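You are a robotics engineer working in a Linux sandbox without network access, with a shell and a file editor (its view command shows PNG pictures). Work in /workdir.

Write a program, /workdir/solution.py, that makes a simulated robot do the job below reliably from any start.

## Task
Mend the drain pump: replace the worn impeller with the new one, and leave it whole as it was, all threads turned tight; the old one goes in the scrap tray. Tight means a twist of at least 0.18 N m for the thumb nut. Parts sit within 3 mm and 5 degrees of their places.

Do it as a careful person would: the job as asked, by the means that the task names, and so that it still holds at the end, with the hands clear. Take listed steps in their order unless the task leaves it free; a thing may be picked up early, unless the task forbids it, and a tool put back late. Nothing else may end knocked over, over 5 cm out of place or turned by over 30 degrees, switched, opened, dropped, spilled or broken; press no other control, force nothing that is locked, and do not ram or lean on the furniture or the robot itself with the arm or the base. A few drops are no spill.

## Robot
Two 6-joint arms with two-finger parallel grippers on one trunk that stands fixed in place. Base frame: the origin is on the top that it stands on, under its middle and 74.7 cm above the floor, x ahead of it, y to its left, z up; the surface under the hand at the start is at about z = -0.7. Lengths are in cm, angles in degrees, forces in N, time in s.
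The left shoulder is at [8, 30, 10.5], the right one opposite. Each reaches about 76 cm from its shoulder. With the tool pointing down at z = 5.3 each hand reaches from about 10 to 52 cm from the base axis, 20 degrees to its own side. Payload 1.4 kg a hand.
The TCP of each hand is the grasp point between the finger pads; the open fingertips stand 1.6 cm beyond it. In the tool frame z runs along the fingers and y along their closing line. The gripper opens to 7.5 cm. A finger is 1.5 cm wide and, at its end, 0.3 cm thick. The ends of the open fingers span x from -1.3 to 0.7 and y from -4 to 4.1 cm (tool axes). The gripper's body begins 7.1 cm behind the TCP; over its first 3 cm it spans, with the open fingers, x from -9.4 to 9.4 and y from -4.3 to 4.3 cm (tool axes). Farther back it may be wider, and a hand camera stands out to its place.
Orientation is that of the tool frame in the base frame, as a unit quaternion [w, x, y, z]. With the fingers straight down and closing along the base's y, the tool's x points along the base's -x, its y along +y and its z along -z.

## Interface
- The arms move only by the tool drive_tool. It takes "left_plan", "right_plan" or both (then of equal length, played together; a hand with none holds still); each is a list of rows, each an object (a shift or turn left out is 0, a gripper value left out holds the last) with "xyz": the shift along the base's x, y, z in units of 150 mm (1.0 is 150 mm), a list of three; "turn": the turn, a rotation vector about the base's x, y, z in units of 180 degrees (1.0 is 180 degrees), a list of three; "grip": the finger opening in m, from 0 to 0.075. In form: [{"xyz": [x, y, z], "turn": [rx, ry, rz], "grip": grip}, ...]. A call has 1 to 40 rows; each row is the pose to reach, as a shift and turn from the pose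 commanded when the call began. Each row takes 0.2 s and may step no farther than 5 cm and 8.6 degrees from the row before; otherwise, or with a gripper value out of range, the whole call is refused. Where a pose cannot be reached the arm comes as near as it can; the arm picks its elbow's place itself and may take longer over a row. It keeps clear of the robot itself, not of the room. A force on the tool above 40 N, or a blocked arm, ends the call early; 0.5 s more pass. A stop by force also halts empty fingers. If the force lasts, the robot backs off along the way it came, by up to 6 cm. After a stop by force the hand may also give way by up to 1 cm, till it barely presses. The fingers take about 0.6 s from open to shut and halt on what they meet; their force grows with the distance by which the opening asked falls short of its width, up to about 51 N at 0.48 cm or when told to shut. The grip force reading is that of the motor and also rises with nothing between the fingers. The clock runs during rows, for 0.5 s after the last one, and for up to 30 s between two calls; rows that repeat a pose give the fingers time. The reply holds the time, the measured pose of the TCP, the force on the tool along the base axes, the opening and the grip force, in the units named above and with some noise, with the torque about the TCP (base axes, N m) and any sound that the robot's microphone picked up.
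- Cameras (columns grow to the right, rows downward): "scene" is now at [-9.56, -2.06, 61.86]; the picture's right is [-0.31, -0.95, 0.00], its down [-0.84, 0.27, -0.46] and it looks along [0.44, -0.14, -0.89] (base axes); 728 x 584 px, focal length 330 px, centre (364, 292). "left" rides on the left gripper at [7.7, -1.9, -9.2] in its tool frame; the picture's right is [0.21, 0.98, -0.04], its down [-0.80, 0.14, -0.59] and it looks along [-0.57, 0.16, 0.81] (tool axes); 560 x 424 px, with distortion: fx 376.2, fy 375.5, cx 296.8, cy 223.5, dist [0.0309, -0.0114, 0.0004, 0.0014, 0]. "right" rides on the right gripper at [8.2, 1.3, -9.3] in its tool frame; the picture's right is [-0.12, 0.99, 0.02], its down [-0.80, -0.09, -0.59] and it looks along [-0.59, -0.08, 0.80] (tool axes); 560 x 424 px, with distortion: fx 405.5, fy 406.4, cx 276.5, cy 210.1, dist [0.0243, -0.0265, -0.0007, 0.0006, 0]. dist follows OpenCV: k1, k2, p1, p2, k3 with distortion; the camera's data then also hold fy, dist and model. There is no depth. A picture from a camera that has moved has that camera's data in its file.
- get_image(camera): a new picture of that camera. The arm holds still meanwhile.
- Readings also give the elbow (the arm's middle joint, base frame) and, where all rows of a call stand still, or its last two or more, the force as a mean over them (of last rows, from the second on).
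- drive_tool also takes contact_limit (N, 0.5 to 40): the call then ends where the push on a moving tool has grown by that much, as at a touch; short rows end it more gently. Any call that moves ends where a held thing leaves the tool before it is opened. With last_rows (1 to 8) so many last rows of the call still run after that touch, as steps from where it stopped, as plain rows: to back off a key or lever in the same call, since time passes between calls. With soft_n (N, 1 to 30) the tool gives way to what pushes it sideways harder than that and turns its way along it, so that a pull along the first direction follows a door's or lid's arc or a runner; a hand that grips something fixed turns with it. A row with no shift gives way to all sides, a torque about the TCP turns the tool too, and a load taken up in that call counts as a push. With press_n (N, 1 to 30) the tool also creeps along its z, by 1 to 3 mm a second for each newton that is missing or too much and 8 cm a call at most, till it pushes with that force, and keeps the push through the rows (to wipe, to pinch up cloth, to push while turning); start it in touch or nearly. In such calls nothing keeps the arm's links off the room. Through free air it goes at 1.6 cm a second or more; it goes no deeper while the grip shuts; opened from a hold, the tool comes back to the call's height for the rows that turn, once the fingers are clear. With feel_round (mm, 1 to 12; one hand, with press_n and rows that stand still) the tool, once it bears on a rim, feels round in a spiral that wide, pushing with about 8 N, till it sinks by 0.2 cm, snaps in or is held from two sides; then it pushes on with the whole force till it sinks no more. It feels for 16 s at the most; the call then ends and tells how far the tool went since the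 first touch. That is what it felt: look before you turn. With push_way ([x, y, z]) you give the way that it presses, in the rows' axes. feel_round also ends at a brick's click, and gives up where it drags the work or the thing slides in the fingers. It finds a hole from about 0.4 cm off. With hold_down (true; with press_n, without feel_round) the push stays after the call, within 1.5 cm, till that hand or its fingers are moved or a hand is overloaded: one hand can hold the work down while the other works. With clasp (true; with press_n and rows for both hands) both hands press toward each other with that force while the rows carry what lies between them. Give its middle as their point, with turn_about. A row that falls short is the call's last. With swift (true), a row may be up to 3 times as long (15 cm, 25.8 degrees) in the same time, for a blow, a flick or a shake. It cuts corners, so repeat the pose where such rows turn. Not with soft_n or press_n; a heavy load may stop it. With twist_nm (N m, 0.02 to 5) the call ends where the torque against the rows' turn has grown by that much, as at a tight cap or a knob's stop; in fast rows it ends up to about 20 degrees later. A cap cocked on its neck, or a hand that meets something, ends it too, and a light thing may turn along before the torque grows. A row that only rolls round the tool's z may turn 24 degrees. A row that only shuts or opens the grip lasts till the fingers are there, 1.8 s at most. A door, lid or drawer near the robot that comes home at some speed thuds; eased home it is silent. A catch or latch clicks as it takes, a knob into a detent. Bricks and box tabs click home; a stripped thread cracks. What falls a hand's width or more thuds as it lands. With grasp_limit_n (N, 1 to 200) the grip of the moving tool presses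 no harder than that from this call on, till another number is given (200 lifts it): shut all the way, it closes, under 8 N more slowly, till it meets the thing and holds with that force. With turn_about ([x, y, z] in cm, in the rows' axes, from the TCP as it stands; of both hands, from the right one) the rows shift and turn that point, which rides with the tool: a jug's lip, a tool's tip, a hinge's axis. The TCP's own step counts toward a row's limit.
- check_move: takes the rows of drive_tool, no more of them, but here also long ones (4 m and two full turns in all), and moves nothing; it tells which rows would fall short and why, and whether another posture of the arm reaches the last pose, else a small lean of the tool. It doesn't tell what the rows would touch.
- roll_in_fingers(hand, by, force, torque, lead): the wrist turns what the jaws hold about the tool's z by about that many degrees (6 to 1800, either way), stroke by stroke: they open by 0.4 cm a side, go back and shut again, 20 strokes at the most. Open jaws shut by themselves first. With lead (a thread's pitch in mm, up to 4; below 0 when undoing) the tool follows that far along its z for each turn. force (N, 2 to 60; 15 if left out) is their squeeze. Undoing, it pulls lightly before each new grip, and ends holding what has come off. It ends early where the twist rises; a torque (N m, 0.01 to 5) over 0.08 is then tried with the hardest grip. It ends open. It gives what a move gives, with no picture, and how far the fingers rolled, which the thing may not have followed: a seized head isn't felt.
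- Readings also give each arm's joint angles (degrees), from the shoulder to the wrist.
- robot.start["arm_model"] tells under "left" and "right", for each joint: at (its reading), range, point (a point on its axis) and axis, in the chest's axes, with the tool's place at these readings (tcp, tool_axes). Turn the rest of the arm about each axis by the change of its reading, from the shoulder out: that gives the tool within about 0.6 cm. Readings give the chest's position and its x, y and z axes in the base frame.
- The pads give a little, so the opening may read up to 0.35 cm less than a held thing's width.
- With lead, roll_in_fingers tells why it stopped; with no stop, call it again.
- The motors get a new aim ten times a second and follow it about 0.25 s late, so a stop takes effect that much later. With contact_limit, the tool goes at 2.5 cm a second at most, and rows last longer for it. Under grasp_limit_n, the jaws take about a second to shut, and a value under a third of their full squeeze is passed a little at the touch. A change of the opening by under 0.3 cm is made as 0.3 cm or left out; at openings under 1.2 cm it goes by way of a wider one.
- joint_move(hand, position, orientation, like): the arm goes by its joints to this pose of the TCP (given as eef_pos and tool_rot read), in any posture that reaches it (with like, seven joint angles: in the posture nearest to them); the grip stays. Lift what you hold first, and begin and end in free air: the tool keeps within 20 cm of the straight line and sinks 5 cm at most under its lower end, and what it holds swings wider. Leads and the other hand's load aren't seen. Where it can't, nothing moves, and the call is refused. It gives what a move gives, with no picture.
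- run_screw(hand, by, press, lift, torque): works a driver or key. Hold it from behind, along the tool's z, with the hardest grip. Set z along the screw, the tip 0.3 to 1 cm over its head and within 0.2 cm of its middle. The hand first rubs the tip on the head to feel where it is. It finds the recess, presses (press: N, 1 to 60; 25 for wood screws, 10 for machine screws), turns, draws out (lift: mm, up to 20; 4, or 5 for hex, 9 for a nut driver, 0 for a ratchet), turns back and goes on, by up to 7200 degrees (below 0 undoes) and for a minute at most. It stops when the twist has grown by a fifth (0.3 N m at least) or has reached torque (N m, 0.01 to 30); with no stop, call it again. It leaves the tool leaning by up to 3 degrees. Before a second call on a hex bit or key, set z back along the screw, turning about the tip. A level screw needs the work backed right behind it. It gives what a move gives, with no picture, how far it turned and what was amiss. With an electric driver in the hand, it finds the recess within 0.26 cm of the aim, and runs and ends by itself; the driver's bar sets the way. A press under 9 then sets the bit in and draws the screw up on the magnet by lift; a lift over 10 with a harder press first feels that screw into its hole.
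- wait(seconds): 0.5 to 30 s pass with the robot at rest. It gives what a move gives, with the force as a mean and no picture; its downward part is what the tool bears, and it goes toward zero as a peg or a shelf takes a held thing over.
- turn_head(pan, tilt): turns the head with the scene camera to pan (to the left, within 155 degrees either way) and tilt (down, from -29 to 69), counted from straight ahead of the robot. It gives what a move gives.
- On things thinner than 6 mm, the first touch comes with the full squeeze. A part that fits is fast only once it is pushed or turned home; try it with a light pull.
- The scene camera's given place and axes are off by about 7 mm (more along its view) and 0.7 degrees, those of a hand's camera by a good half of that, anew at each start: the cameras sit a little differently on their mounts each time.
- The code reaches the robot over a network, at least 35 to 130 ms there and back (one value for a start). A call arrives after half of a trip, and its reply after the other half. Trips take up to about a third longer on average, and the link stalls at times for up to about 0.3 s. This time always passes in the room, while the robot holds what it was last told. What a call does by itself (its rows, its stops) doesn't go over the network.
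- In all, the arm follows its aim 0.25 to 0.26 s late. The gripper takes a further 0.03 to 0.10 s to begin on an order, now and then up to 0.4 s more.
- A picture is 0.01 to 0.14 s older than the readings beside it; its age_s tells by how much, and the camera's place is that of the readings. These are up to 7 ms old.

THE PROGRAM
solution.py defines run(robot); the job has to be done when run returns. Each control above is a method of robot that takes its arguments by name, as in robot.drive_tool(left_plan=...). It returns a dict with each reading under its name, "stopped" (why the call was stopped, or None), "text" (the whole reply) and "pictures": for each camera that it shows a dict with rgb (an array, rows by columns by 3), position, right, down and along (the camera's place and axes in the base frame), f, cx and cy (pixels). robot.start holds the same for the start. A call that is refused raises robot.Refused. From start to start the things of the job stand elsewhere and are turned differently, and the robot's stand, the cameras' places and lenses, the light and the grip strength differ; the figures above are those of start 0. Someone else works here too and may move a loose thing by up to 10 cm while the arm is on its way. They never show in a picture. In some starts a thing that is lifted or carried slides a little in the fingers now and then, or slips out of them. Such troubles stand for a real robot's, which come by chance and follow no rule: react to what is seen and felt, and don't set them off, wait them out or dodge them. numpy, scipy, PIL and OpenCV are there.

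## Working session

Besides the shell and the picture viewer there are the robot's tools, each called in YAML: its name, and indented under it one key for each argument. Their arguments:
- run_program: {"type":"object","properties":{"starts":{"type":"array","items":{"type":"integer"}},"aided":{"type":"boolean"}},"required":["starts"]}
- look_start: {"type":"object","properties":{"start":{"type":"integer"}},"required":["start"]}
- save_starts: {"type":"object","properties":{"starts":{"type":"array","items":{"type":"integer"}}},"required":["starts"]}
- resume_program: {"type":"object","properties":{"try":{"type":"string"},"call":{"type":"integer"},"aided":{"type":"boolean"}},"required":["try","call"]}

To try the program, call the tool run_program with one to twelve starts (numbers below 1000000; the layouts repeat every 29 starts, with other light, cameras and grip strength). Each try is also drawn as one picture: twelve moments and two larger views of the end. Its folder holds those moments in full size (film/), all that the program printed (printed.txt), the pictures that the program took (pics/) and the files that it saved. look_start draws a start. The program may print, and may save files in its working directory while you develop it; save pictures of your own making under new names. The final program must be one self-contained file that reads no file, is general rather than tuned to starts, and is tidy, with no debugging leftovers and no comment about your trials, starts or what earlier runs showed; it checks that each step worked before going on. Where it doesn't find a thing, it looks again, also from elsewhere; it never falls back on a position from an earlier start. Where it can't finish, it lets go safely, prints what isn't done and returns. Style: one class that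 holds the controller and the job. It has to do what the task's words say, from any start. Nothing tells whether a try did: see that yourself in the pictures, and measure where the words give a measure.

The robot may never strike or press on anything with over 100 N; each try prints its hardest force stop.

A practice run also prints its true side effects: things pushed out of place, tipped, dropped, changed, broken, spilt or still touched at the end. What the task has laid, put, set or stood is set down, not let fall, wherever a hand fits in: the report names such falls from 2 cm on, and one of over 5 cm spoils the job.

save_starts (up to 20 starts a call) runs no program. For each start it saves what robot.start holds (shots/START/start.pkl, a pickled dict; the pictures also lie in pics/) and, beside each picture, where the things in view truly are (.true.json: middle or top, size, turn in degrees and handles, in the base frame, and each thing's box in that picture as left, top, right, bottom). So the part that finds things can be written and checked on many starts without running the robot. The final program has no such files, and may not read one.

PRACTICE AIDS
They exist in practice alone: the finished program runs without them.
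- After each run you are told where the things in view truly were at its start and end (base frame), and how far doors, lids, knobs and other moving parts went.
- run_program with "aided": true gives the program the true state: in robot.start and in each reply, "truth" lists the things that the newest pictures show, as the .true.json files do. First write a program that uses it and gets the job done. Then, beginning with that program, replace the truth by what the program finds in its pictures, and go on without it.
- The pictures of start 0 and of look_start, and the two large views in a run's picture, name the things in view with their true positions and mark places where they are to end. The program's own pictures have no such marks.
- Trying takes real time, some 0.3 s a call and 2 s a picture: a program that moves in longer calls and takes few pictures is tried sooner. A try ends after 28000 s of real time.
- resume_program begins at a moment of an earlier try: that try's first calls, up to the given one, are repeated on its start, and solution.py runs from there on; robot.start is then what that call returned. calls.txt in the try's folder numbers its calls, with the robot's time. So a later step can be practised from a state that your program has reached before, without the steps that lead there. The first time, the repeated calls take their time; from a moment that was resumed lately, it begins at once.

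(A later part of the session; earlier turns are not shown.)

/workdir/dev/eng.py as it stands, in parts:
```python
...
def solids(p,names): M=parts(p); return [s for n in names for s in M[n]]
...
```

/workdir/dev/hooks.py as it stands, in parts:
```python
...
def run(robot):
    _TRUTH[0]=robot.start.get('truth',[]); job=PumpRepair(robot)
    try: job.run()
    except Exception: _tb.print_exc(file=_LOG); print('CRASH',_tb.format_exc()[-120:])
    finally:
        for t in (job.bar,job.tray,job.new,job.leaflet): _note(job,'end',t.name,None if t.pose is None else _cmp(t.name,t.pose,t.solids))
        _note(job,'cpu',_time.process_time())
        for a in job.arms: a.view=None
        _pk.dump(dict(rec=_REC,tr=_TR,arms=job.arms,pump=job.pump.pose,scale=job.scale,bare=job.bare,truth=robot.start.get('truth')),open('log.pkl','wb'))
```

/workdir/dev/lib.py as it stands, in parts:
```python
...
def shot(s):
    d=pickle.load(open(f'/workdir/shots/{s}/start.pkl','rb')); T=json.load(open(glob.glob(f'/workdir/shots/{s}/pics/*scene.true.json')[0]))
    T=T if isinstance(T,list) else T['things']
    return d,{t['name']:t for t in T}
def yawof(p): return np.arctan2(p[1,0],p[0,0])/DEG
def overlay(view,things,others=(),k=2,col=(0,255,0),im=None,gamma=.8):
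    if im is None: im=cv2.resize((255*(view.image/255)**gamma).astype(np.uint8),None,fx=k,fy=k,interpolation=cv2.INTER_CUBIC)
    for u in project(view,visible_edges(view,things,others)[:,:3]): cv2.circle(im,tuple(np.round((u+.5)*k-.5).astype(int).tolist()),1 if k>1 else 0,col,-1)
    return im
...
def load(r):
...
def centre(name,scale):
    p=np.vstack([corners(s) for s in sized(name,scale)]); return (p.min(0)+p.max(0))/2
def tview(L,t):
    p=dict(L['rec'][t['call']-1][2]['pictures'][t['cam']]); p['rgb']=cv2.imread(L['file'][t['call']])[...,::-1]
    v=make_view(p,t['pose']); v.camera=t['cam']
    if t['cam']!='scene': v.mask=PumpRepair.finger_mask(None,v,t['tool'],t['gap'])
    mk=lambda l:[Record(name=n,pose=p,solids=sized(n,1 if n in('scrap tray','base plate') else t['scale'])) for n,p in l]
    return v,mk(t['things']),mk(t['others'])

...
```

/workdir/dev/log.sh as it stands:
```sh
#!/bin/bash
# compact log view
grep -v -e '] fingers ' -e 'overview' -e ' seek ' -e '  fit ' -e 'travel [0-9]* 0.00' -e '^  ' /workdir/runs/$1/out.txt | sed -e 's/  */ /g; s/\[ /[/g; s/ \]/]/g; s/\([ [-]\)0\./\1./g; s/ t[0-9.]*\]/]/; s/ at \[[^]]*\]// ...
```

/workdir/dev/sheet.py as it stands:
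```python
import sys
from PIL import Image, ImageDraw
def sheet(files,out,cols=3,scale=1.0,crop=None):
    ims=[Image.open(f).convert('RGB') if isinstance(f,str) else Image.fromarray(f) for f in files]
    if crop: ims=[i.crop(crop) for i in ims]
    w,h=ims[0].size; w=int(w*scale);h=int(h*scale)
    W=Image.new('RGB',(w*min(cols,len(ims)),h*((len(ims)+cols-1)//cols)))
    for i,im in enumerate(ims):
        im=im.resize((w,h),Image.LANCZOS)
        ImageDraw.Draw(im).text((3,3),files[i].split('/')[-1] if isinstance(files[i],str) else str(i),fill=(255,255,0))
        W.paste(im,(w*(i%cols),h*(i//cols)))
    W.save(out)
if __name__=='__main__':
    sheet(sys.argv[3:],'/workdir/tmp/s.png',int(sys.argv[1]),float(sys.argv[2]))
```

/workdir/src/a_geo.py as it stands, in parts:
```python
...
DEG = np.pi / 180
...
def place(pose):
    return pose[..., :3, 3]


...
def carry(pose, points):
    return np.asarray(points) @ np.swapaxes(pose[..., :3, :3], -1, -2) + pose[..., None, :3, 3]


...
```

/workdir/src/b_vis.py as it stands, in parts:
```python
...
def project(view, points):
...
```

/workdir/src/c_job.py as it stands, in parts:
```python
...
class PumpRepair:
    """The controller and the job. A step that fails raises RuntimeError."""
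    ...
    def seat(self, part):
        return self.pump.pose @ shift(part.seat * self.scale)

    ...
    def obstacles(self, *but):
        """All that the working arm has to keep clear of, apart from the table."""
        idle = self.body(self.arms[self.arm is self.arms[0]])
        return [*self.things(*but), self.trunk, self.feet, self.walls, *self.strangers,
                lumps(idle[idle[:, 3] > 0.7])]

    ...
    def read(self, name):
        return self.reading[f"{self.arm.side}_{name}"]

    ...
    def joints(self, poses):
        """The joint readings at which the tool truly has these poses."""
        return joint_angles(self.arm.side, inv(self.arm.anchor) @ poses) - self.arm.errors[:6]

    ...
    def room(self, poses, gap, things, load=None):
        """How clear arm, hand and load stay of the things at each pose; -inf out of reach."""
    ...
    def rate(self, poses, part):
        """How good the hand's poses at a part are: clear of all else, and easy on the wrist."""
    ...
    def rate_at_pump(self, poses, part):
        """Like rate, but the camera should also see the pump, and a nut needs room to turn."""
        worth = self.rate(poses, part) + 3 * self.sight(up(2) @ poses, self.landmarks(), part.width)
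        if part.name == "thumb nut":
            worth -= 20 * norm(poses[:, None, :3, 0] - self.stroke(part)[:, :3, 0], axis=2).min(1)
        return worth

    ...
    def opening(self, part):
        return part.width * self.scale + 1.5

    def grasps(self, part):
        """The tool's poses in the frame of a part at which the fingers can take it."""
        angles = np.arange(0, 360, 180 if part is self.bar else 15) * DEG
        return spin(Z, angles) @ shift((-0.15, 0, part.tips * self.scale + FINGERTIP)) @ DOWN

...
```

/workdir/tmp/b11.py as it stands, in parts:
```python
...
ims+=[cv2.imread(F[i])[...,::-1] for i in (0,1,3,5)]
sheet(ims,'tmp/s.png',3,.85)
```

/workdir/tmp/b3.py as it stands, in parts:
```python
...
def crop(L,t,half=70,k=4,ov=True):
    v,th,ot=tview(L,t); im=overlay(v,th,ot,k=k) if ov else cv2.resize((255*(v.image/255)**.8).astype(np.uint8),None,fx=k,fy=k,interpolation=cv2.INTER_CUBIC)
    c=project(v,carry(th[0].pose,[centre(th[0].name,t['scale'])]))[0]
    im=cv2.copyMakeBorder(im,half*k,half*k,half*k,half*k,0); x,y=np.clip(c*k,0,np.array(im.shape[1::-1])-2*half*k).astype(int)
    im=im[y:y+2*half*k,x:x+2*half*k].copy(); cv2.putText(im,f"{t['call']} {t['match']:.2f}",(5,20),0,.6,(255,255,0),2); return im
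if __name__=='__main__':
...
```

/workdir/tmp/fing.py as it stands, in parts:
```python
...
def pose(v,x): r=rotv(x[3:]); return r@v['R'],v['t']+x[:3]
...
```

run_program:
  starts: [12,19,20,21,22,23,25,26,27,34,39,45]

```text
start 12: the program ran to its end; ended at 697 s after 411 calls; force stops 0; side effects: none; picture: runs/023_start12/film.png
truly, at the start (base frame, cm): new impeller middle [11.8, -19.3, 0.7], turned 136.0 degrees; pump housing middle [20.1, -12.6, 8.0], turned -76.0 degrees; clamp bar middle [21.6, -12.3, 8.7], turned -76.0 degrees; thumb nut middle [20.4, -7.6, 9.4], turned 58.0 degrees; thumb nut middle [22.8, -16.9, 9.4], turned -76.0 degrees; scrap top [33.5, -35.7, 0.0], turned -75.0 degrees; scrap tray middle [33.5, -35.7, 1.1], turned -75.0 degrees; dust filter middle [55.1, -35.7, 0.4], turned -60.0 degrees; leaflet middle [41.6, -0.5, 12.4], turned -71.0 degrees; trim sleeve middle [14.2, -46.3, 2.5], turned -49.0 degrees
truly, at the end (base frame, cm): pump housing middle [20.1, -12.6, 8.0], turned -76.0 degrees; clamp bar middle [21.5, -12.3, 8.7], turned -76.0 degrees; thumb nut middle [20.4, -7.6, 9.4], turned 146.0 degrees; thumb nut middle [22.8, -16.9, 9.4], turned -73.0 degrees; worn impeller middle [33.9, -37.6, 1.1], turned -84.0 degrees; scrap top [33.5, -35.7, 0.0], turned -75.0 degrees; scrap tray middle [33.5, -35.7, 1.1], turned -75.0 degrees; leaflet middle [41.6, -0.5, 12.4], turned -71.0 degrees; dust filter middle [55.1, -35.7, 0.4], turned -60.0 degrees
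The pump is mended.

start 19: the program ran to its end; ended at 671 s after 395 calls; force stops 0; side effects: none; picture: runs/023_start19/film.png
truly, at the start (base frame, cm): new impeller middle [19.1, 5.3, 1.2], turned 3.0 degrees; pump housing middle [19.6, -10.1, 8.9], turned -81.0 degrees; clamp bar middle [21.2, -9.9, 9.7], turned -81.0 degrees; thumb nut middle [20.4, -4.7, 10.6], turned 82.0 degrees; thumb nut middle [22.0, -15.1, 10.6], turned -76.0 degrees; scrap top [31.8, -34.1, 0.4], turned -91.0 degrees; scrap tray middle [31.8, -34.1, 1.5], turned -91.0 degrees; dust filter middle [50.2, -39.7, 0.8], turned -59.0 degrees; leaflet middle [39.4, 0.7, 13.1], turned -73.0 degrees; trim sleeve middle [12.9, -41.5, 2.9], turned -81.0 degrees
truly, at the end (base frame, cm): pump housing middle [19.6, -10.1, 8.9], turned -81.0 degrees; clamp bar middle [21.2, -10.0, 9.7], turned -82.0 degrees; thumb nut middle [20.4, -4.7, 10.5], turned -173.0 degrees; thumb nut middle [22.0, -15.1, 10.5], turned -144.0 degrees; worn impeller middle [31.8, -36.1, 1.6], turned -136.0 degrees; scrap top [31.8, -34.1, 0.4], turned -91.0 degrees; scrap tray middle [31.8, -34.1, 1.5], turned -91.0 degrees; leaflet middle [39.4, 0.7, 13.1], turned -73.0 degrees; dust filter middle [50.2, -39.7, 0.8], turned -59.0 degrees
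The pump is mended.

start 20: the program ran to its end; ended at 717 s after 409 calls; force stops 0; side effects: none; picture: runs/023_start20/film.png
truly, at the start (base frame, cm): new impeller middle [24.4, 37.2, 0.4], turned 120.0 degrees; pump housing middle [17.7, 18.7, 8.0], turned -91.0 degrees; clamp bar middle [19.2, 18.7, 8.8], turned -91.0 degrees; thumb nut middle [19.3, 23.8, 9.6], turned -91.0 degrees; thumb nut middle [19.1, 13.5, 9.6], turned -91.0 degrees; scrap top [25.5, -7.1, -0.4], turned -94.0 degrees; leaflet middle [48.3, 24.7, 13.5], turned -103.0 degrees; dust filter middle [38.8, -12.0, 0.1], turned -95.0 degrees; scrap tray middle [25.5, -7.1, 0.7], turned -94.0 degrees; trim sleeve middle [7.1, -10.8, 2.1], turned -69.0 degrees
truly, at the end (base frame, cm): pump housing middle [17.6, 18.7, 8.0], turned -92.0 degrees; clamp bar middle [19.1, 18.6, 8.8], turned -91.0 degrees; shaft clip middle [19.2, 18.7, 8.3], turned -122.0 degrees; thumb nut middle [19.3, 23.8, 9.6], turned 128.0 degrees; thumb nut middle [19.1, 13.5, 9.6], turned 30.0 degrees; worn impeller middle [25.8, -7.1, 0.8], turned -109.0 degrees; scrap top [25.5, -7.1, -0.4], turned -94.0 degrees; dust filter middle [38.8, -12.0, 0.1], turned -95.0 degrees; leaflet middle [48.3, 24.7, 13.5], turned -103.0 degrees; scrap tray middle [25.5, -7.1, 0.7], turned -94.0 degrees; trim sleeve middle [7.1, -10.8, 2.1], turned -69.0 degrees
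The pump is mended.

start 21: the program ran to its end; ended at 662 s after 397 calls; force stops 0; side effects: none; picture: runs/023_start21/film.png
truly, at the start (base frame, cm): new impeller middle [16.9, 3.0, 0.2], turned 23.0 degrees; pump housing middle [14.2, -10.6, 8.0], turned -91.0 degrees; clamp bar middle [15.8, -10.6, 8.7], turned -91.0 degrees; thumb nut middle [15.9, -5.3, 9.6], turned 147.0 degrees; thumb nut middle [15.7, -15.8, 9.5], turned -91.0 degrees; scrap top [20.8, -36.0, -0.6], turned -95.0 degrees; scrap tray middle [20.8, -36.0, 0.5], turned -95.0 degrees; leaflet middle [40.7, -13.2, 11.8], turned -81.0 degrees; dust filter middle [41.0, -49.0, -0.1], turned -107.0 degrees; trim sleeve middle [2.5, -45.0, 1.9], turned -35.0 degrees
truly, at the end (base frame, cm): pump housing middle [14.2, -10.6, 8.0], turned -92.0 degrees; clamp bar middle [15.7, -10.6, 8.7], turned -91.0 degrees; thumb nut middle [15.9, -5.3, 9.6], turned 42.0 degrees; thumb nut middle [15.7, -15.8, 9.6], turned 147.0 degrees; worn impeller middle [20.7, -37.9, 0.6], turned 131.0 degrees; scrap top [20.8, -36.0, -0.6], turned -95.0 degrees; scrap tray middle [20.8, -36.0, 0.5], turned -95.0 degrees; leaflet middle [40.7, -13.2, 11.8], turned -81.0 degrees; dust filter middle [41.0, -49.0, -0.1], turned -107.0 degrees; trim sleeve middle [2.5, -45.0, 1.9], turned -35.0 degrees
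The pump is mended.

start 22: the program ran to its end; ended at 687 s after 407 calls; force stops 0; side effects: none; picture: runs/023_start22/film.png
truly, at the start (base frame, cm): new impeller middle [23.4, 4.5, 0.7], turned -60.0 degrees; pump housing middle [16.4, -17.1, 8.6], turned -95.0 degrees; clamp bar middle [18.0, -17.3, 9.4], turned -95.0 degrees; thumb nut middle [18.5, -11.9, 10.2], turned -95.0 degrees; thumb nut middle [17.5, -22.6, 10.4], turned 150.0 degrees; scrap top [21.8, -44.3, -0.2], turned -110.0 degrees; scrap tray middle [21.8, -44.3, 0.9], turned -110.0 degrees; dust filter middle [36.9, -55.9, 0.3], turned -95.0 degrees; trim sleeve middle [-0.4, -51.7, 2.3], turned -53.0 degrees; leaflet middle [43.7, -14.0, 13.1], turned -110.0 degrees
truly, at the end (base frame, cm): pump housing middle [16.3, -17.2, 8.6], turned -95.0 degrees; clamp bar middle [17.9, -17.3, 9.4], turned -95.0 degrees; thumb nut middle [18.5, -11.9, 10.2], turned -78.0 degrees; thumb nut middle [17.5, -22.6, 10.2], turned -97.0 degrees; worn impeller middle [21.8, -44.4, 1.1], turned 129.0 degrees; scrap top [21.8, -44.3, -0.2], turned -110.0 degrees; scrap tray middle [21.8, -44.3, 0.9], turned -110.0 degrees; leaflet middle [43.7, -14.0, 13.1], turned -110.0 degrees; dust filter middle [36.9, -55.9, 0.3], turned -95.0 degrees; trim sleeve middle [-0.4, -51.7, 2.3], turned -53.0 degrees
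The pump is mended.

start 23: the program ran to its end; ended at 279 s after 136 calls; force stops 0; side effects: none; picture: runs/023_start23/film.png
truly, at the start (base frame, cm): new impeller middle [15.1, 0.6, 0.9], turned -61.0 degrees; pump housing middle [17.7, -17.6, 8.3], turned -94.0 degrees; clamp bar middle [19.1, -17.7, 9.0], turned -94.0 degrees; thumb nut middle [19.5, -12.8, 9.8], turned -24.0 degrees; thumb nut middle [18.8, -22.6, 9.9], turned 137.0 degrees; leaflet middle [44.0, -21.0, 13.1], turned -98.0 degrees; scrap tray middle [22.3, -46.4, 1.3], turned -92.0 degrees; dust filter middle [43.6, -50.8, 0.7], turned -36.0 degrees; trim sleeve middle [-1.2, -49.3, 2.7], turned -40.0 degrees
truly, at the end (base frame, cm): new impeller middle [15.1, 0.6, 0.9], turned -61.0 degrees; pump housing middle [17.7, -17.6, 8.3], turned -94.0 degrees; clamp bar middle [9.1, -52.1, 0.4], turned 99.0 degrees; thumb nut middle [22.9, -6.0, 0.7], turned -160.0 degrees; thumb nut middle [30.3, -7.3, 0.7], turned 47.0 degrees; scrap top [22.3, -46.4, 0.2], turned -92.0 degrees; leaflet middle [44.0, -21.0, 13.1], turned -98.0 degrees; scrap tray middle [22.3, -46.4, 1.3], turned -92.0 degrees; dust filter middle [43.6, -50.8, 0.7], turned -36.0 degrees; trim sleeve middle [-1.2, -49.3, 2.7], turned -40.0 degrees
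Mishap: the clamp bar slipped out of the fingers.
Mishap: there is no room for the hand at the clamp bar.
Mishap: there is no room for the hand at the clamp bar.
Mishap: there is no room for the hand at the clamp bar.
Mishap: there is no room for the hand at the clamp bar.
Mishap: there is no room for the hand at the clamp bar.
Mishap: there is no room for the hand at the clamp bar.
Mishap: there is no room for the hand at the clamp bar.
Stopped because the clamp bar could not be put in its place. Not done: clamp bar taken off, housing taken off, shaft clip taken off, worn impeller scrapped, new impeller fitted, shaft clip fitted, housing fitted, clamp bar fitted, thumb nut fitted, thumb nut fitted

start 25: the program ran to its end; ended at 705 s after 433 calls; force stops 0; side effects: none; picture: runs/023_start25/film.png
truly, at the start (base frame, cm): new impeller middle [26.2, 7.8, 0.9], turned 136.0 degrees; pump housing middle [16.2, -6.7, 8.5], turned -85.0 degrees; clamp bar middle [17.7, -6.6, 9.2], turned -85.0 degrees; thumb nut middle [17.2, -1.5, 10.1], turned -50.0 degrees; thumb nut middle [18.2, -11.7, 10.0], turned -85.0 degrees; scrap top [26.9, -32.8, 0.1], turned -79.0 degrees; dust filter middle [41.0, -37.4, 0.5], turned -28.0 degrees; scrap tray middle [26.9, -32.8, 1.2], turned -79.0 degrees; leaflet middle [45.6, 7.6, 13.3], turned -81.0 degrees; trim sleeve middle [1.4, -43.2, 2.6], turned -122.0 degrees
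truly, at the end (base frame, cm): pump housing middle [16.1, -6.7, 8.5], turned -85.0 degrees; clamp bar middle [17.6, -6.6, 9.2], turned -85.0 degrees; thumb nut middle [17.2, -1.5, 10.0], turned -159.0 degrees; thumb nut middle [18.2, -11.7, 10.0], turned -2.0 degrees; worn impeller middle [26.7, -30.8, 1.3], turned -139.0 degrees; scrap top [26.9, -32.8, 0.1], turned -79.0 degrees; scrap tray middle [26.9, -32.8, 1.2], turned -79.0 degrees; dust filter middle [41.0, -37.4, 0.5], turned -28.0 degrees; leaflet middle [45.6, 7.6, 13.3], turned -81.0 degrees; trim sleeve middle [1.4, -43.2, 2.6], turned -122.0 degrees
The pump is mended.

start 26: the program ran to its end; ended at 657 s after 403 calls; force stops 0; side effects: none; picture: runs/023_start26/film.png
truly, at the start (base frame, cm): new impeller middle [26.3, 17.8, 0.6], turned -98.0 degrees; pump housing middle [13.5, 9.5, 8.1], turned -88.0 degrees; clamp bar middle [15.0, 9.6, 8.8], turned -88.0 degrees; thumb nut middle [14.9, 14.6, 9.6], turned 89.0 degrees; thumb nut middle [15.2, 4.6, 9.5], turned -88.0 degrees; scrap top [22.2, -16.9, -0.1], turned -95.0 degrees; dust filter middle [43.2, -25.9, 0.3], turned -63.0 degrees; leaflet middle [41.8, 17.9, 13.4], turned -87.0 degrees; scrap tray middle [22.2, -16.9, 1.0], turned -95.0 degrees; trim sleeve middle [-1.9, -24.1, 2.4], turned -88.0 degrees
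truly, at the end (base frame, cm): pump housing middle [13.5, 9.6, 8.1], turned -88.0 degrees; clamp bar middle [15.0, 9.6, 8.8], turned -88.0 degrees; shaft clip middle [15.0, 9.6, 8.3], turned -72.0 degrees; thumb nut middle [14.9, 14.6, 9.6], turned 167.0 degrees; thumb nut middle [15.2, 4.6, 9.6], turned -32.0 degrees; worn impeller middle [22.7, -15.3, 1.0], turned -125.0 degrees; scrap top [22.2, -16.9, -0.1], turned -95.0 degrees; dust filter middle [43.2, -25.9, 0.3], turned -63.0 degrees; leaflet middle [41.8, 17.9, 13.4], turned -87.0 degrees; scrap tray middle [22.2, -16.9, 1.0], turned -95.0 degrees; trim sleeve middle [-1.9, -24.1, 2.4], turned -88.0 degrees
The pump is mended.

start 27: the program ran to its end; ended at 680 s after 402 calls; force stops 0; side effects: none; picture: runs/023_start27/film.png
truly, at the start (base frame, cm): new impeller middle [23.9, 30.3, 0.7], turned 153.0 degrees; pump housing middle [15.4, 15.8, 8.7], turned -95.0 degrees; clamp bar middle [17.0, 15.6, 9.5], turned -95.0 degrees; thumb nut middle [17.5, 21.0, 10.5], turned 141.0 degrees; thumb nut middle [16.5, 10.2, 10.3], turned -95.0 degrees; scrap top [20.5, -12.4, -0.1], turned -88.0 degrees; leaflet middle [41.6, 22.6, 13.3], turned -97.0 degrees; dust filter middle [37.5, -14.1, 0.3], turned -120.0 degrees; scrap tray middle [20.5, -12.4, 1.0], turned -88.0 degrees; trim sleeve middle [-0.6, -15.6, 2.4], turned -88.0 degrees
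truly, at the end (base frame, cm): pump housing middle [15.3, 15.8, 8.7], turned -95.0 degrees; clamp bar middle [16.9, 15.6, 9.5], turned -95.0 degrees; shaft clip middle [17.0, 15.6, 8.9], turned -108.0 degrees; thumb nut middle [17.5, 21.0, 10.3], turned -118.0 degrees; thumb nut middle [16.5, 10.2, 10.3], turned 123.0 degrees; worn impeller middle [20.4, -10.6, 1.1], turned -135.0 degrees; scrap top [20.5, -12.4, -0.1], turned -88.0 degrees; dust filter middle [37.5, -14.1, 0.3], turned -120.0 degrees; leaflet middle [41.6, 22.6, 13.3], turned -97.0 degrees; scrap tray middle [20.5, -12.4, 1.0], turned -88.0 degrees; trim sleeve middle [-0.6, -15.6, 2.4], turned -88.0 degrees
The pump is mended.

start 34: the program ran to its end; ended at 908 s after 568 calls; force stops 0; side effects: none; picture: runs/023_start34/film.png
truly, at the start (base frame, cm): new impeller middle [30.3, -21.8, 0.5], turned -130.0 degrees; pump housing middle [27.7, -35.7, 7.9], turned -49.0 degrees; clamp bar middle [28.8, -34.7, 8.6], turned -49.0 degrees; thumb nut middle [25.6, -31.0, 9.3], turned -49.0 degrees; scrap top [39.5, -45.2, -0.2], turned 38.0 degrees; scrap tray middle [39.5, -45.2, 0.9], turned 38.0 degrees; leaflet middle [47.1, -9.8, 12.8], turned -37.0 degrees; dust filter middle [72.9, -42.1, 0.2], turned 8.0 degrees; trim sleeve middle [42.1, -67.3, 2.3], turned -2.0 degrees
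truly, at the end (base frame, cm): pump housing middle [28.3, -36.0, 7.9], turned -24.0 degrees; clamp bar middle [28.8, -34.6, 8.6], turned -49.0 degrees; thumb nut middle [25.6, -31.0, 9.3], turned 2.0 degrees; thumb nut middle [32.1, -38.4, 9.3], turned 101.0 degrees; worn impeller middle [41.1, -44.0, 0.9], turned -66.0 degrees; scrap tray middle [39.5, -45.2, 0.9], turned 38.0 degrees; leaflet middle [47.1, -9.8, 12.8], turned -37.0 degrees
Mishap: the housing doesn't go on.
Mishap: the housing doesn't go on.
The pump is mended.

start 39: the program ran to its end; ended at 673 s after 393 calls; force stops 0; side effects: none; picture: runs/023_start39/film.png
truly, at the start (base frame, cm): new impeller middle [30.7, -15.9, 0.8], turned -102.0 degrees; pump housing middle [21.4, -34.2, 8.4], turned -84.0 degrees; clamp bar middle [22.9, -34.1, 9.1], turned -84.0 degrees; thumb nut middle [22.4, -29.0, 9.9], turned -84.0 degrees; thumb nut middle [23.5, -39.1, 9.9], turned -152.0 degrees; scrap top [31.5, -58.4, 0.0], turned -90.0 degrees; trim sleeve middle [10.6, -64.3, 2.5], turned -101.0 degrees; scrap tray middle [31.5, -58.4, 1.1], turned -90.0 degrees; dust filter middle [54.8, -66.5, 0.5], turned -57.0 degrees
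truly, at the end (base frame, cm): pump housing middle [21.4, -34.3, 8.4], turned -84.0 degrees; clamp bar middle [22.9, -34.1, 9.1], turned -84.0 degrees; shaft clip middle [22.9, -34.1, 8.6], turned -82.0 degrees; thumb nut middle [22.4, -29.0, 9.9], turned 10.0 degrees; thumb nut middle [23.5, -39.1, 9.9], turned 61.0 degrees; worn impeller middle [31.5, -56.3, 1.2], turned -107.0 degrees; scrap top [31.5, -58.4, 0.0], turned -90.0 degrees; leaflet middle [51.4, -26.8, 13.4], turned -72.0 degrees; scrap tray middle [31.5, -58.4, 1.1], turned -90.0 degrees; trim sleeve middle [10.6, -64.3, 2.5], turned -101.0 degrees
The pump is mended.

start 45: the program ran to its end; ended at 751 s after 440 calls; force stops 0; side effects: none; picture: runs/023_start45/film.png
truly, at the start (base frame, cm): new impeller middle [25.7, -35.9, 0.9], turned -29.0 degrees; pump housing middle [18.7, -21.9, 8.9], turned -84.0 degrees; clamp bar middle [20.4, -21.8, 9.7], turned -84.0 degrees; thumb nut middle [19.8, -16.3, 10.5], turned -84.0 degrees; thumb nut middle [20.9, -27.2, 10.5], turned -84.0 degrees; leaflet middle [49.4, -20.5, 13.0], turned -88.0 degrees; scrap tray middle [29.2, -48.7, 1.1], turned -71.0 degrees; dust filter middle [50.6, -49.0, 0.5], turned -88.0 degrees; trim sleeve middle [5.8, -56.0, 2.5], turned -39.0 degrees
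truly, at the end (base frame, cm): pump housing middle [18.7, -22.0, 8.9], turned -84.0 degrees; clamp bar middle [20.3, -21.9, 9.7], turned -84.0 degrees; thumb nut middle [19.8, -16.3, 10.5], turned -64.0 degrees; thumb nut middle [20.9, -27.2, 10.5], turned -78.0 degrees; worn impeller middle [29.8, -50.5, 1.3], turned -130.0 degrees; scrap top [29.2, -48.7, 0.0], turned -71.0 degrees; scrap tray middle [29.2, -48.7, 1.1], turned -71.0 degrees; leaflet middle [49.4, -20.5, 13.0], turned -88.0 degrees; trim sleeve middle [5.8, -56.0, 2.5], turned -39.0 degrees; dust filter middle [50.6, -49.0, 0.5], turned -88.0 degrees
The pump is mended.
```

```bash
cd /workdir; bash dev/log.sh 023_start34 130 | grep -i -e housing -e solve | head -90; bash dev/log.sh 023_start23 150 | tail -22
```

```text
[6] solve [.27 1.18 .43 .33 -.85 -.98] [.49 .13 .] [-.08 -1.18] .95 rms [.14 .19]
[8] solve [.44 .86 .49 .67 -1.15 -1.4] [.71 .14 -.02] [-.01 -1.15] .95 rms [.38 .34]
[10] solve [.27 .65 .45 .82 -1.02 -1.04] [.74 .14 -.01] [.05 -.97] .95 rms [.4 .56]
[12] solve [.32 .61 .44 .89 -1.01 -1.25] [.76 .13 -.01] [.09 -.96] .95 rms [.46 .63]
[14] solve [.32 .55 .36 1.01 -1. -1.33] [.76 .13 -.02] [.09 -.92] .95 rms [.46 .57]
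[16] solve [.29 .48 .3 1.1 -.99 -1.2] [.78 .13 -.03] [.08 -.93] .95 rms [.42 .56]
[18] solve [.3 .47 .28 1.11 -1. -1.26] [.76 .13 -.03] [.07 -.87] .95 rms [.41 .58]
[136] === STEP housing lay_down
[143] hold housing .69 .70 [-.21 -. 5.41] [-.02 -.18]
[144] spot housing 1333 [28.5 -58.] 5.60 35.92
[146] hold housing .71 .71 [-.21 .01 5.4] [.07 -.27]
[149] down housing [28.53 -58.05 -.44] -.38
[152] follow housing .70 [-.02 .1 .07]
[230] === STEP housing mount
[232] follow housing .78 [-.04 -.08 -.05]
[235] follow housing .73 [.02 . -.04]
[238] hold housing .71 .72 [-.13 .02 5.45] [-.39 -.34]
[240] hold housing .73 .74 [-.12 .01 5.45] [-.49 -.24]
[243] hold housing .80 .79 [-.12 .01 5.44] [-.52 -.19]
[243] line up housing [.06 -.02 -.07] [-. -.1 -.16]
[244] ease housing .49 .12 [.12 .24 1.23] [.2, 1.5, 5.3]
[249] hold housing .79 .79 [-.1 .01 5.44] [-.64 -.18]
[249] line up housing [-.03 .03 -.02] [.4 .39 -1.11]
[250] ease housing .58 .20 [.27 .42 1.17] [-.8, .2, 2.8]
[255] hold housing .79 .79 [-.1 . 5.43] [-.64 -.17]
[255] line up housing [.02 -.05 .01] [.43 .29 -.87]
[256] ease housing .52 .28 [.23 .42 1.17] [.2, 1.2, 4.6]
[259] hold housing .80 .79 [-.08 . 5.42] [-.81 -.15]
[259] line up housing [-.01 .06 -.07] [.63 .41 -.65]
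[260] ease housing .52 .20 [-.16 .17 1.27] [.6, .9, 4.1]
[263] hold housing .77 .79 [-.07 -. 5.41] [-.99 -.07]
[263] line up housing [.12 -.04 -.16] [-.01 -.3 -.16]
[264] ease housing .62 .35 [.41 .59 1.14] [-1.3, 1.6, 3.6]
[270] hold housing .79 .79 [-.03 -.01 5.41] [-1.41 -.08]
[270] line up housing [-.09 .06 -.08] [.93 -.01 -.87]
[271] ease housing .49 .28 [-.6 .06 .97] [.4, .4, 2.5]
[275] hold housing .77 .80 [-.01 -.01 5.4] [-1.62 -.02]
[275] line up housing [.05 -.03 .09] [.52 -.26 .02]
[276] ease housing .32 .35 [-.59 -.02 .94] [1.0, .0, 5.5]
[276] MISHAP the housing doesn't go on ['mount', 'slide_on'] [29.09 -35.03 11.5]
[278] spot housing 1500 [28.5 -58.] 5.55 35.92
[280] hold housing .74 .74 [-.02 -. 5.4] [-1.49 -.1]
[283] down housing [28.51 -58.04 -.39] -.38
[286] follow housing .74 [-.02 .06 .04]
[288] follow housing .79 [.03 -.03 -.02]
[291] follow housing .72 [-.04 .03 -.04]
[294] hold housing .75 .75 [-.08 . 5.53] [-.36 -.22]
[296] hold housing .75 .75 [-.08 -. 5.52] [-.35 -.08]
[299] hold housing .78 .78 [-.07 .01 5.51] [-.4 -.19]
[299] line up housing [.03 .05 .01] [.17 -.09 -.21]
[300] ease housing .49 .12 [-.33 .17 1.17] [2.4, .8, 6.2]
[304] hold housing .77 .78 [-.07 . 5.51] [-.41 -.13]
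[304] line up housing [-.03 -.07 -.09] [.72 .34 .75]
[305] ease housing .52 .20 [-.41 .03 1.21] [-1.1, 1.2, 4.7]
[310] hold housing .76 .76 [-.06 -. 5.5] [-.51 -.08]
[310] line up housing [. -.06 -.06] [.65 .3 .29]
[311] ease housing .56 .28 [-.64 .14 1.04] [-.6, .2, 1.5]
[315] hold housing .77 .79 [-.04 -. 5.5] [-.71 -.08]
[315] line up housing [-.1 .04 -.02] [.53 .17 -.37]
[316] ease housing .39 .20 [-.34 .17 1.19] [.1, .5, 6.5]
[320] hold housing .78 .78 [-.05 -. 5.49] [-.64 -.03]
[320] line up housing [.01 -.11 -.04] [.57 .18 -.13]
[321] ease housing .54 .35 [-.61 . .96] [-.6, 1.5, 3.3]
[326] hold housing .78 .78 [-.03 -.01 5.49] [-.83 -.01]
[326] line up housing [-.03 -.02 .07] [.42 .16 .35]
[327] ease housing .31 .28 [-.69 .05 .96] [.5, .8, 4.6]
[333] hold housing .77 .77 [-.02 -.01 5.49] [-.99 -.01]
[333] line up housing [-.05 .02 .07] [.25 .15 .45]
[334] ease housing .31 .35 [-.68 .11 .95] [-.2, .6, 5.2]
[334] MISHAP the housing doesn't go on ['mount', 'slide_on'] [29.09 -35.13 11.6]
[336] spot housing 1500 [28.5 -58.] 5.55 35.92
[338] hold housing .74 .74 [-.02 -.01 5.49] [-.94 .02]
[341] down housing [28.54 -57.97 -.41] -.38
[344] follow housing .74 [-.06 .08 .06]
[346] follow housing .76 [-.04 -.03 -.01]
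[349] follow housing .75 [.03 -.03 -.06]
[352] hold housing .75 .75 [-.19 -. 5.51] [-.17 -.09]
[354] hold housing .77 .76 [-.19 -.01 5.5] [-.18 -.02]
[357] hold housing .79 .79 [-.18 . 5.49] [-.2 -.16]
[357] line up housing [.03 .07 -.03] [.23 -.13 -.43]
[358] ease housing .49 .12 [-.25 -.11 .43] [-.2, -1.1, -.4]
[359] ease housing -.31 .12 [-.19 .01 .29] [2.3, .4, 6.5]
[365] hold housing .80 .80 [-.18 . 5.49] [-.19 -.11]
[365] line up housing [-.14 -.13 .01] [-.34 .8 -.13]
[371] hold housing .80 .80 [-.18 . 5.48] [-.2 -.12]
[371] line up housing [-.1 -.06 .08] [-.43 .86 .29]
[372] ease housing -.36 .20 [-.2 -.08 .21] [1.1, -.1, 5.1]
[378] hold housing .80 .79 [-.18 . 5.48] [-.18 -.17]
[378] line up housing [-.09 -.13 .1] [-.58 .62 -.88]
[383] hold housing .79 .80 [-.18 . 5.48] [-.18 -.15]
[101] spot thumb nut 1500 [22.5 -5.5] 2.50 29.54
[103] hold thumb nut .75 .80 [-.05 -.03 2.29] [-3.15 .45]
[105] down thumb nut [22.6 -5.56 -.03] -.02
[108] follow thumb nut .70 [.07 -.08 .05]
[108] === STEP clamp bar lay_down
[115] hold clamp bar .87 .87 [-.28 . 1.89] [-.18 .16]
[116] spot clamp bar 1123 [9. -52.] 2.78 22.20
[117] !! drive_tool ['stopped in row 28 (right hand): the held thing the tool; the commanded pose is now the measured one']
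[117] MISHAP the clamp bar slipped out of the fingers ['lay_down', 'set_down', 'travel', 'drive'] [9.09 -52.1 4.87]
[121] found clamp bar
[121] MISHAP there is no room for the hand at the clamp bar ['take', 'reach_for', 'choose'] [9.12 -52.08 5.77]
[123] MISHAP there is no room for the hand at the clamp bar ['take', 'reach_for', 'choose'] [9.12 -52.09 5.76]
[125] MISHAP there is no room for the hand at the clamp bar ['take', 'reach_for', 'choose'] [9.12 -52.09 5.76]
[127] MISHAP there is no room for the hand at the clamp bar ['take', 'reach_for', 'choose'] [9.12 -52.09 5.76]
[129] MISHAP there is no room for the hand at the clamp bar ['take', 'reach_for', 'choose'] [9.12 -52.09 5.76]
[131] MISHAP there is no room for the hand at the clamp bar ['take', 'reach_for', 'choose'] [9.12 -52.09 5.76]
[133] MISHAP there is no room for the hand at the clamp bar ['take', 'reach_for', 'choose'] [9.12 -52.09 5.76]
[136] end clamp bar
[136] end scrap tray
[136] end new impeller
[136] end leaflet
[136] cpu 15.59
```

View /workdir/runs/023_start34/film.png

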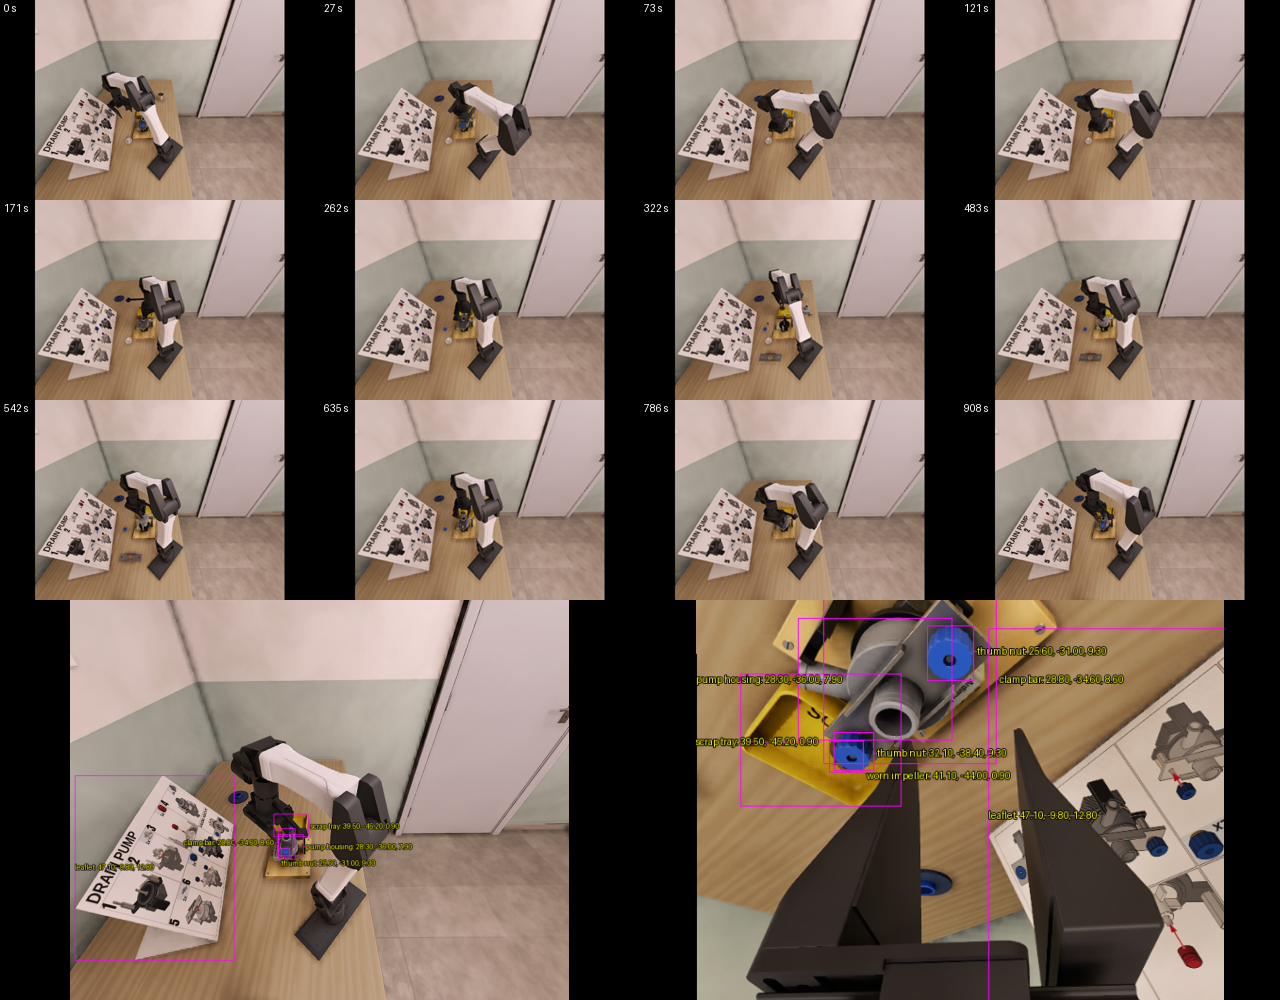

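```bash
cd /workdir && cat >> dev/lib.py <<'E'
def crop(L,t,half=70,k=4,ov=True):
    v,th,ot=tview(L,t); im=overlay(v,th,ot,k=k) if ov else cv2.resize((255*(v.image/255)**.8).astype(np.uint8),None,fx=k,fy=k,interpolation=cv2.INTER_CUBIC)
    c=project(v,carry(th[0].pose,[centre(th[0].name,t['scale'])]))[0]
    im=cv2.copyMakeBorder(im,half*k,half*k,half*k,half*k,0); x,y=np.clip(c*k,0,np.array(im.shape[1::-1])-2*half*k).astype(int)
    im=im[y:y+2*half*k,x:x+2*half*k].copy(); cv2.putText(im,f"{t['call']} {t['match']:.2f}",(5,20),0,.6,(255,255,0),2); return im
def tile(ims,n,w=420,f='tmp/s.png'):
    ims=[cv2.resize(i,(w,w*i.shape[0]//i.shape[1]),interpolation=cv2.INTER_AREA) for i in ims]; h=max(i.shape[0] for i in ims)
    ims=[cv2.copyMakeBorder(i,0,h-i.shape[0],0,0,0) for i in ims]; ims+=[0*ims[0]]*(-len(ims)%n)
    cv2.imwrite('/workdir/'+f,np.vstack([np.hstack(ims[i:i+n]) for i in range(0,len(ims),n)])[...,::-1])
E
cat > tmp/c5.py <<'E'
exec(open('dev/lib.py').read())
L=load('023_start34'); ims=[]
for c in (141,143,146,152,232,243):
    t=[t for t in L['tr'] if t['call']==c and (t['things'][0][0]=='housing' or c==141)][-1]; ims.append(crop(L,t,200,2)); print(c,yawof(t['things'][0][1]),yawof(t['tool']))
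tile(ims,3)
E
python tmp/c5.py
```

```text
Traceback (most recent call last):
  File "/workdir/tmp/c5.py", line 4, in <module>
    t=[t for t in L['tr'] if t['call']==c and (t['things'][0][0]=='housing' or c==141)][-1]; ims.append(crop(L,t,200,2)); print(c,yawof(t['things'][0][1]),yawof(t['tool']))
      ~~~~~~~~~~~~~~~~~~~~~~~~~~~~~~~~~~~~~~~~~~~~~~~~~~~~~~~~~~~~~~~~~~~~~~~~~~~~~~~~~^^^^
IndexError: list index out of range
```

View /workdir/tmp/s.png

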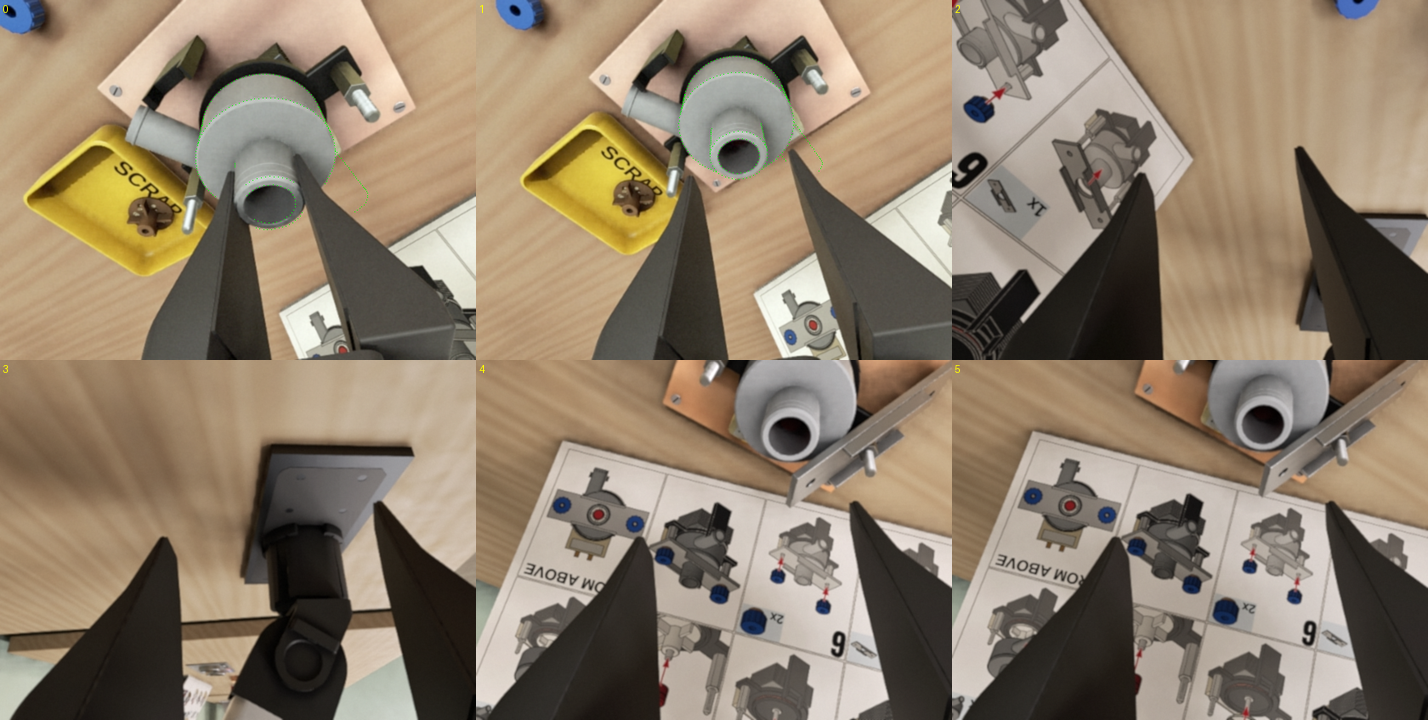

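```bash
cd /workdir && sed -i 's/141/140/g' tmp/c5.py && python tmp/c5.py; grep "fit pump" runs/023_start34/out.txt | head -8 | cut -c1-100
```

```text
140 131.01358454069612 -169.01433591473526
143 127.66763168793422 -168.88994745002543
146 59.09171499985605 123.08029532093461
152 59.48272094651703 123.08996097168112
232 56.5695830578234 119.79407811101922
243 130.7531026153803 -161.31228695985226
[4 t5.3]    fit pump scene 0.81 47 d [ 0.09 -0.09  0.09] [-0.32  0.4   0.48]
[4 t5.3]    fit pump scene 0.88 39 d [ 0.08 -0.1   0.09] [-0.27  0.34  0.46]
[6 t8.0]    fit pump right 0.57 586 d [-0.99  0.1   1.45] [-0.38  0.74  0.86]
[6 t8.0]    fit pump right 0.62 567 d [-1.06  0.15  1.68] [ 0.67 -0.94  0.79]
[6 t8.0]    fit pump right 0.53 541 d [-0.39 -0.04  0.03] [ 0.45 -1.17  0.7 ]
[6 t8.0]    fit pump right 0.43 442 d [-0.05  0.03  0.1 ] [ 0.03 -0.   -0.02]
[6 t8.0]    fit pump right 0.53 541 d [ 0.01 -0.01  0.01] [0.09 0.07 0.05]
[6 t8.0]    fit pump right 0.66 459 d [-0.57  0.2   1.52] [-0.    0.02 -0.  ]
```

```bash
cd /workdir && cat >> dev/lib.py <<'E'
_cmp=lambda *a:''
import traceback as _tb
class Stop(Exception): pass
class Replay(Fake):
    def __init__(s,run,until):
        s.L=load(run); s.n=0; s.until=until; s.start=s.L.get('start') or shot(int(run.split('start')[1]))[0]
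    def nxt(s,c):
        if s.n>=s.until: raise Stop
        s.n+=1; c0,k,r=s.L['rec'][s.n-1]; assert c==c0,(s.n,c,c0); r=dict(r)
        if c=='get_image': r['pictures']={a:dict(p,rgb=cv2.imread(s.L['file'][s.n])[...,::-1]) for a,p in r['pictures'].items()}
        return r
    def get_image(s,**k): return s.nxt('get_image')
    def __getattr__(s,c): return lambda **k:s.nxt(c)
def replay(run,until):
    j=PumpRepair(Replay(run,until))
    try: j.run()
    except Stop: pass
    return j
E
sed -i "s/truth=robot.start.get('truth')),open/truth=robot.start.get('truth'),start=dict(robot.start)),open/" dev/hooks.py
cat > tmp/c6.py <<'E'
exec(open('dev/lib.py').read())
j=replay('023_start23',121); b=j.bar; print(b.pose,[(place(s.pose),s.solids[0].half) for s in j.strangers])
g=j.grasps(b); print(j.rate(b.pose@g,b),j.rate_at_pump(j.seat(b)@g,b),j.joints(b.pose@g)/DEG)
for t in j.obstacles(b): print(getattr(t,'name',''),j.room(b.pose@g,j.opening(b),[t]))
E
python tmp/c6.py
```

```text
Mishap: the clamp bar slipped out of the fingers.
Mishap: there is no room for the hand at the clamp bar.
[[  0.16   0.99   0.     9.26]
 [ -0.99   0.16   0.   -52.2 ]
 [  0.    -0.     1.     0.25]
 [  0.     0.     0.     1.  ]] [(array([-16.05,   6.77,   1.98]), array([4.86, 4.86, 3.  ])), (array([-5.45, 36.55,  1.98]), array([3.39, 3.39, 3.  ])), (array([ 41.74, -50.22,   1.98]), array([3.51, 3.51, 3.  ])), (array([ -0.76, -52.5 ,   1.98]), array([2.23, 2.23, 3.  ]))]
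[3.98 -inf] [-inf 6.21] [[ -82.91    3.1    35.07  -41.03   -3.18    3.07]
 [ -84.    -16.5    52.21  -38.59   -3.18 -175.85]]
leaflet [15.11  -inf]
scrap tray [3.54 -inf]
pump [15.11  -inf]
base plate [15.11  -inf]
thumb nut [15.11  -inf]
thumb nut [15.11  -inf]
housing [15.11  -inf]
shaft clip [15.11  -inf]
worn impeller [15.11  -inf]
new impeller [15.11  -inf]
trunk [7.11 -inf]
foot plates [9.79 -inf]
walls [15.11  -inf]
 [15.11  -inf]
 [15.11  -inf]
 [15.11  -inf]
 [3.19 -inf]
 [15.11  -inf]
```

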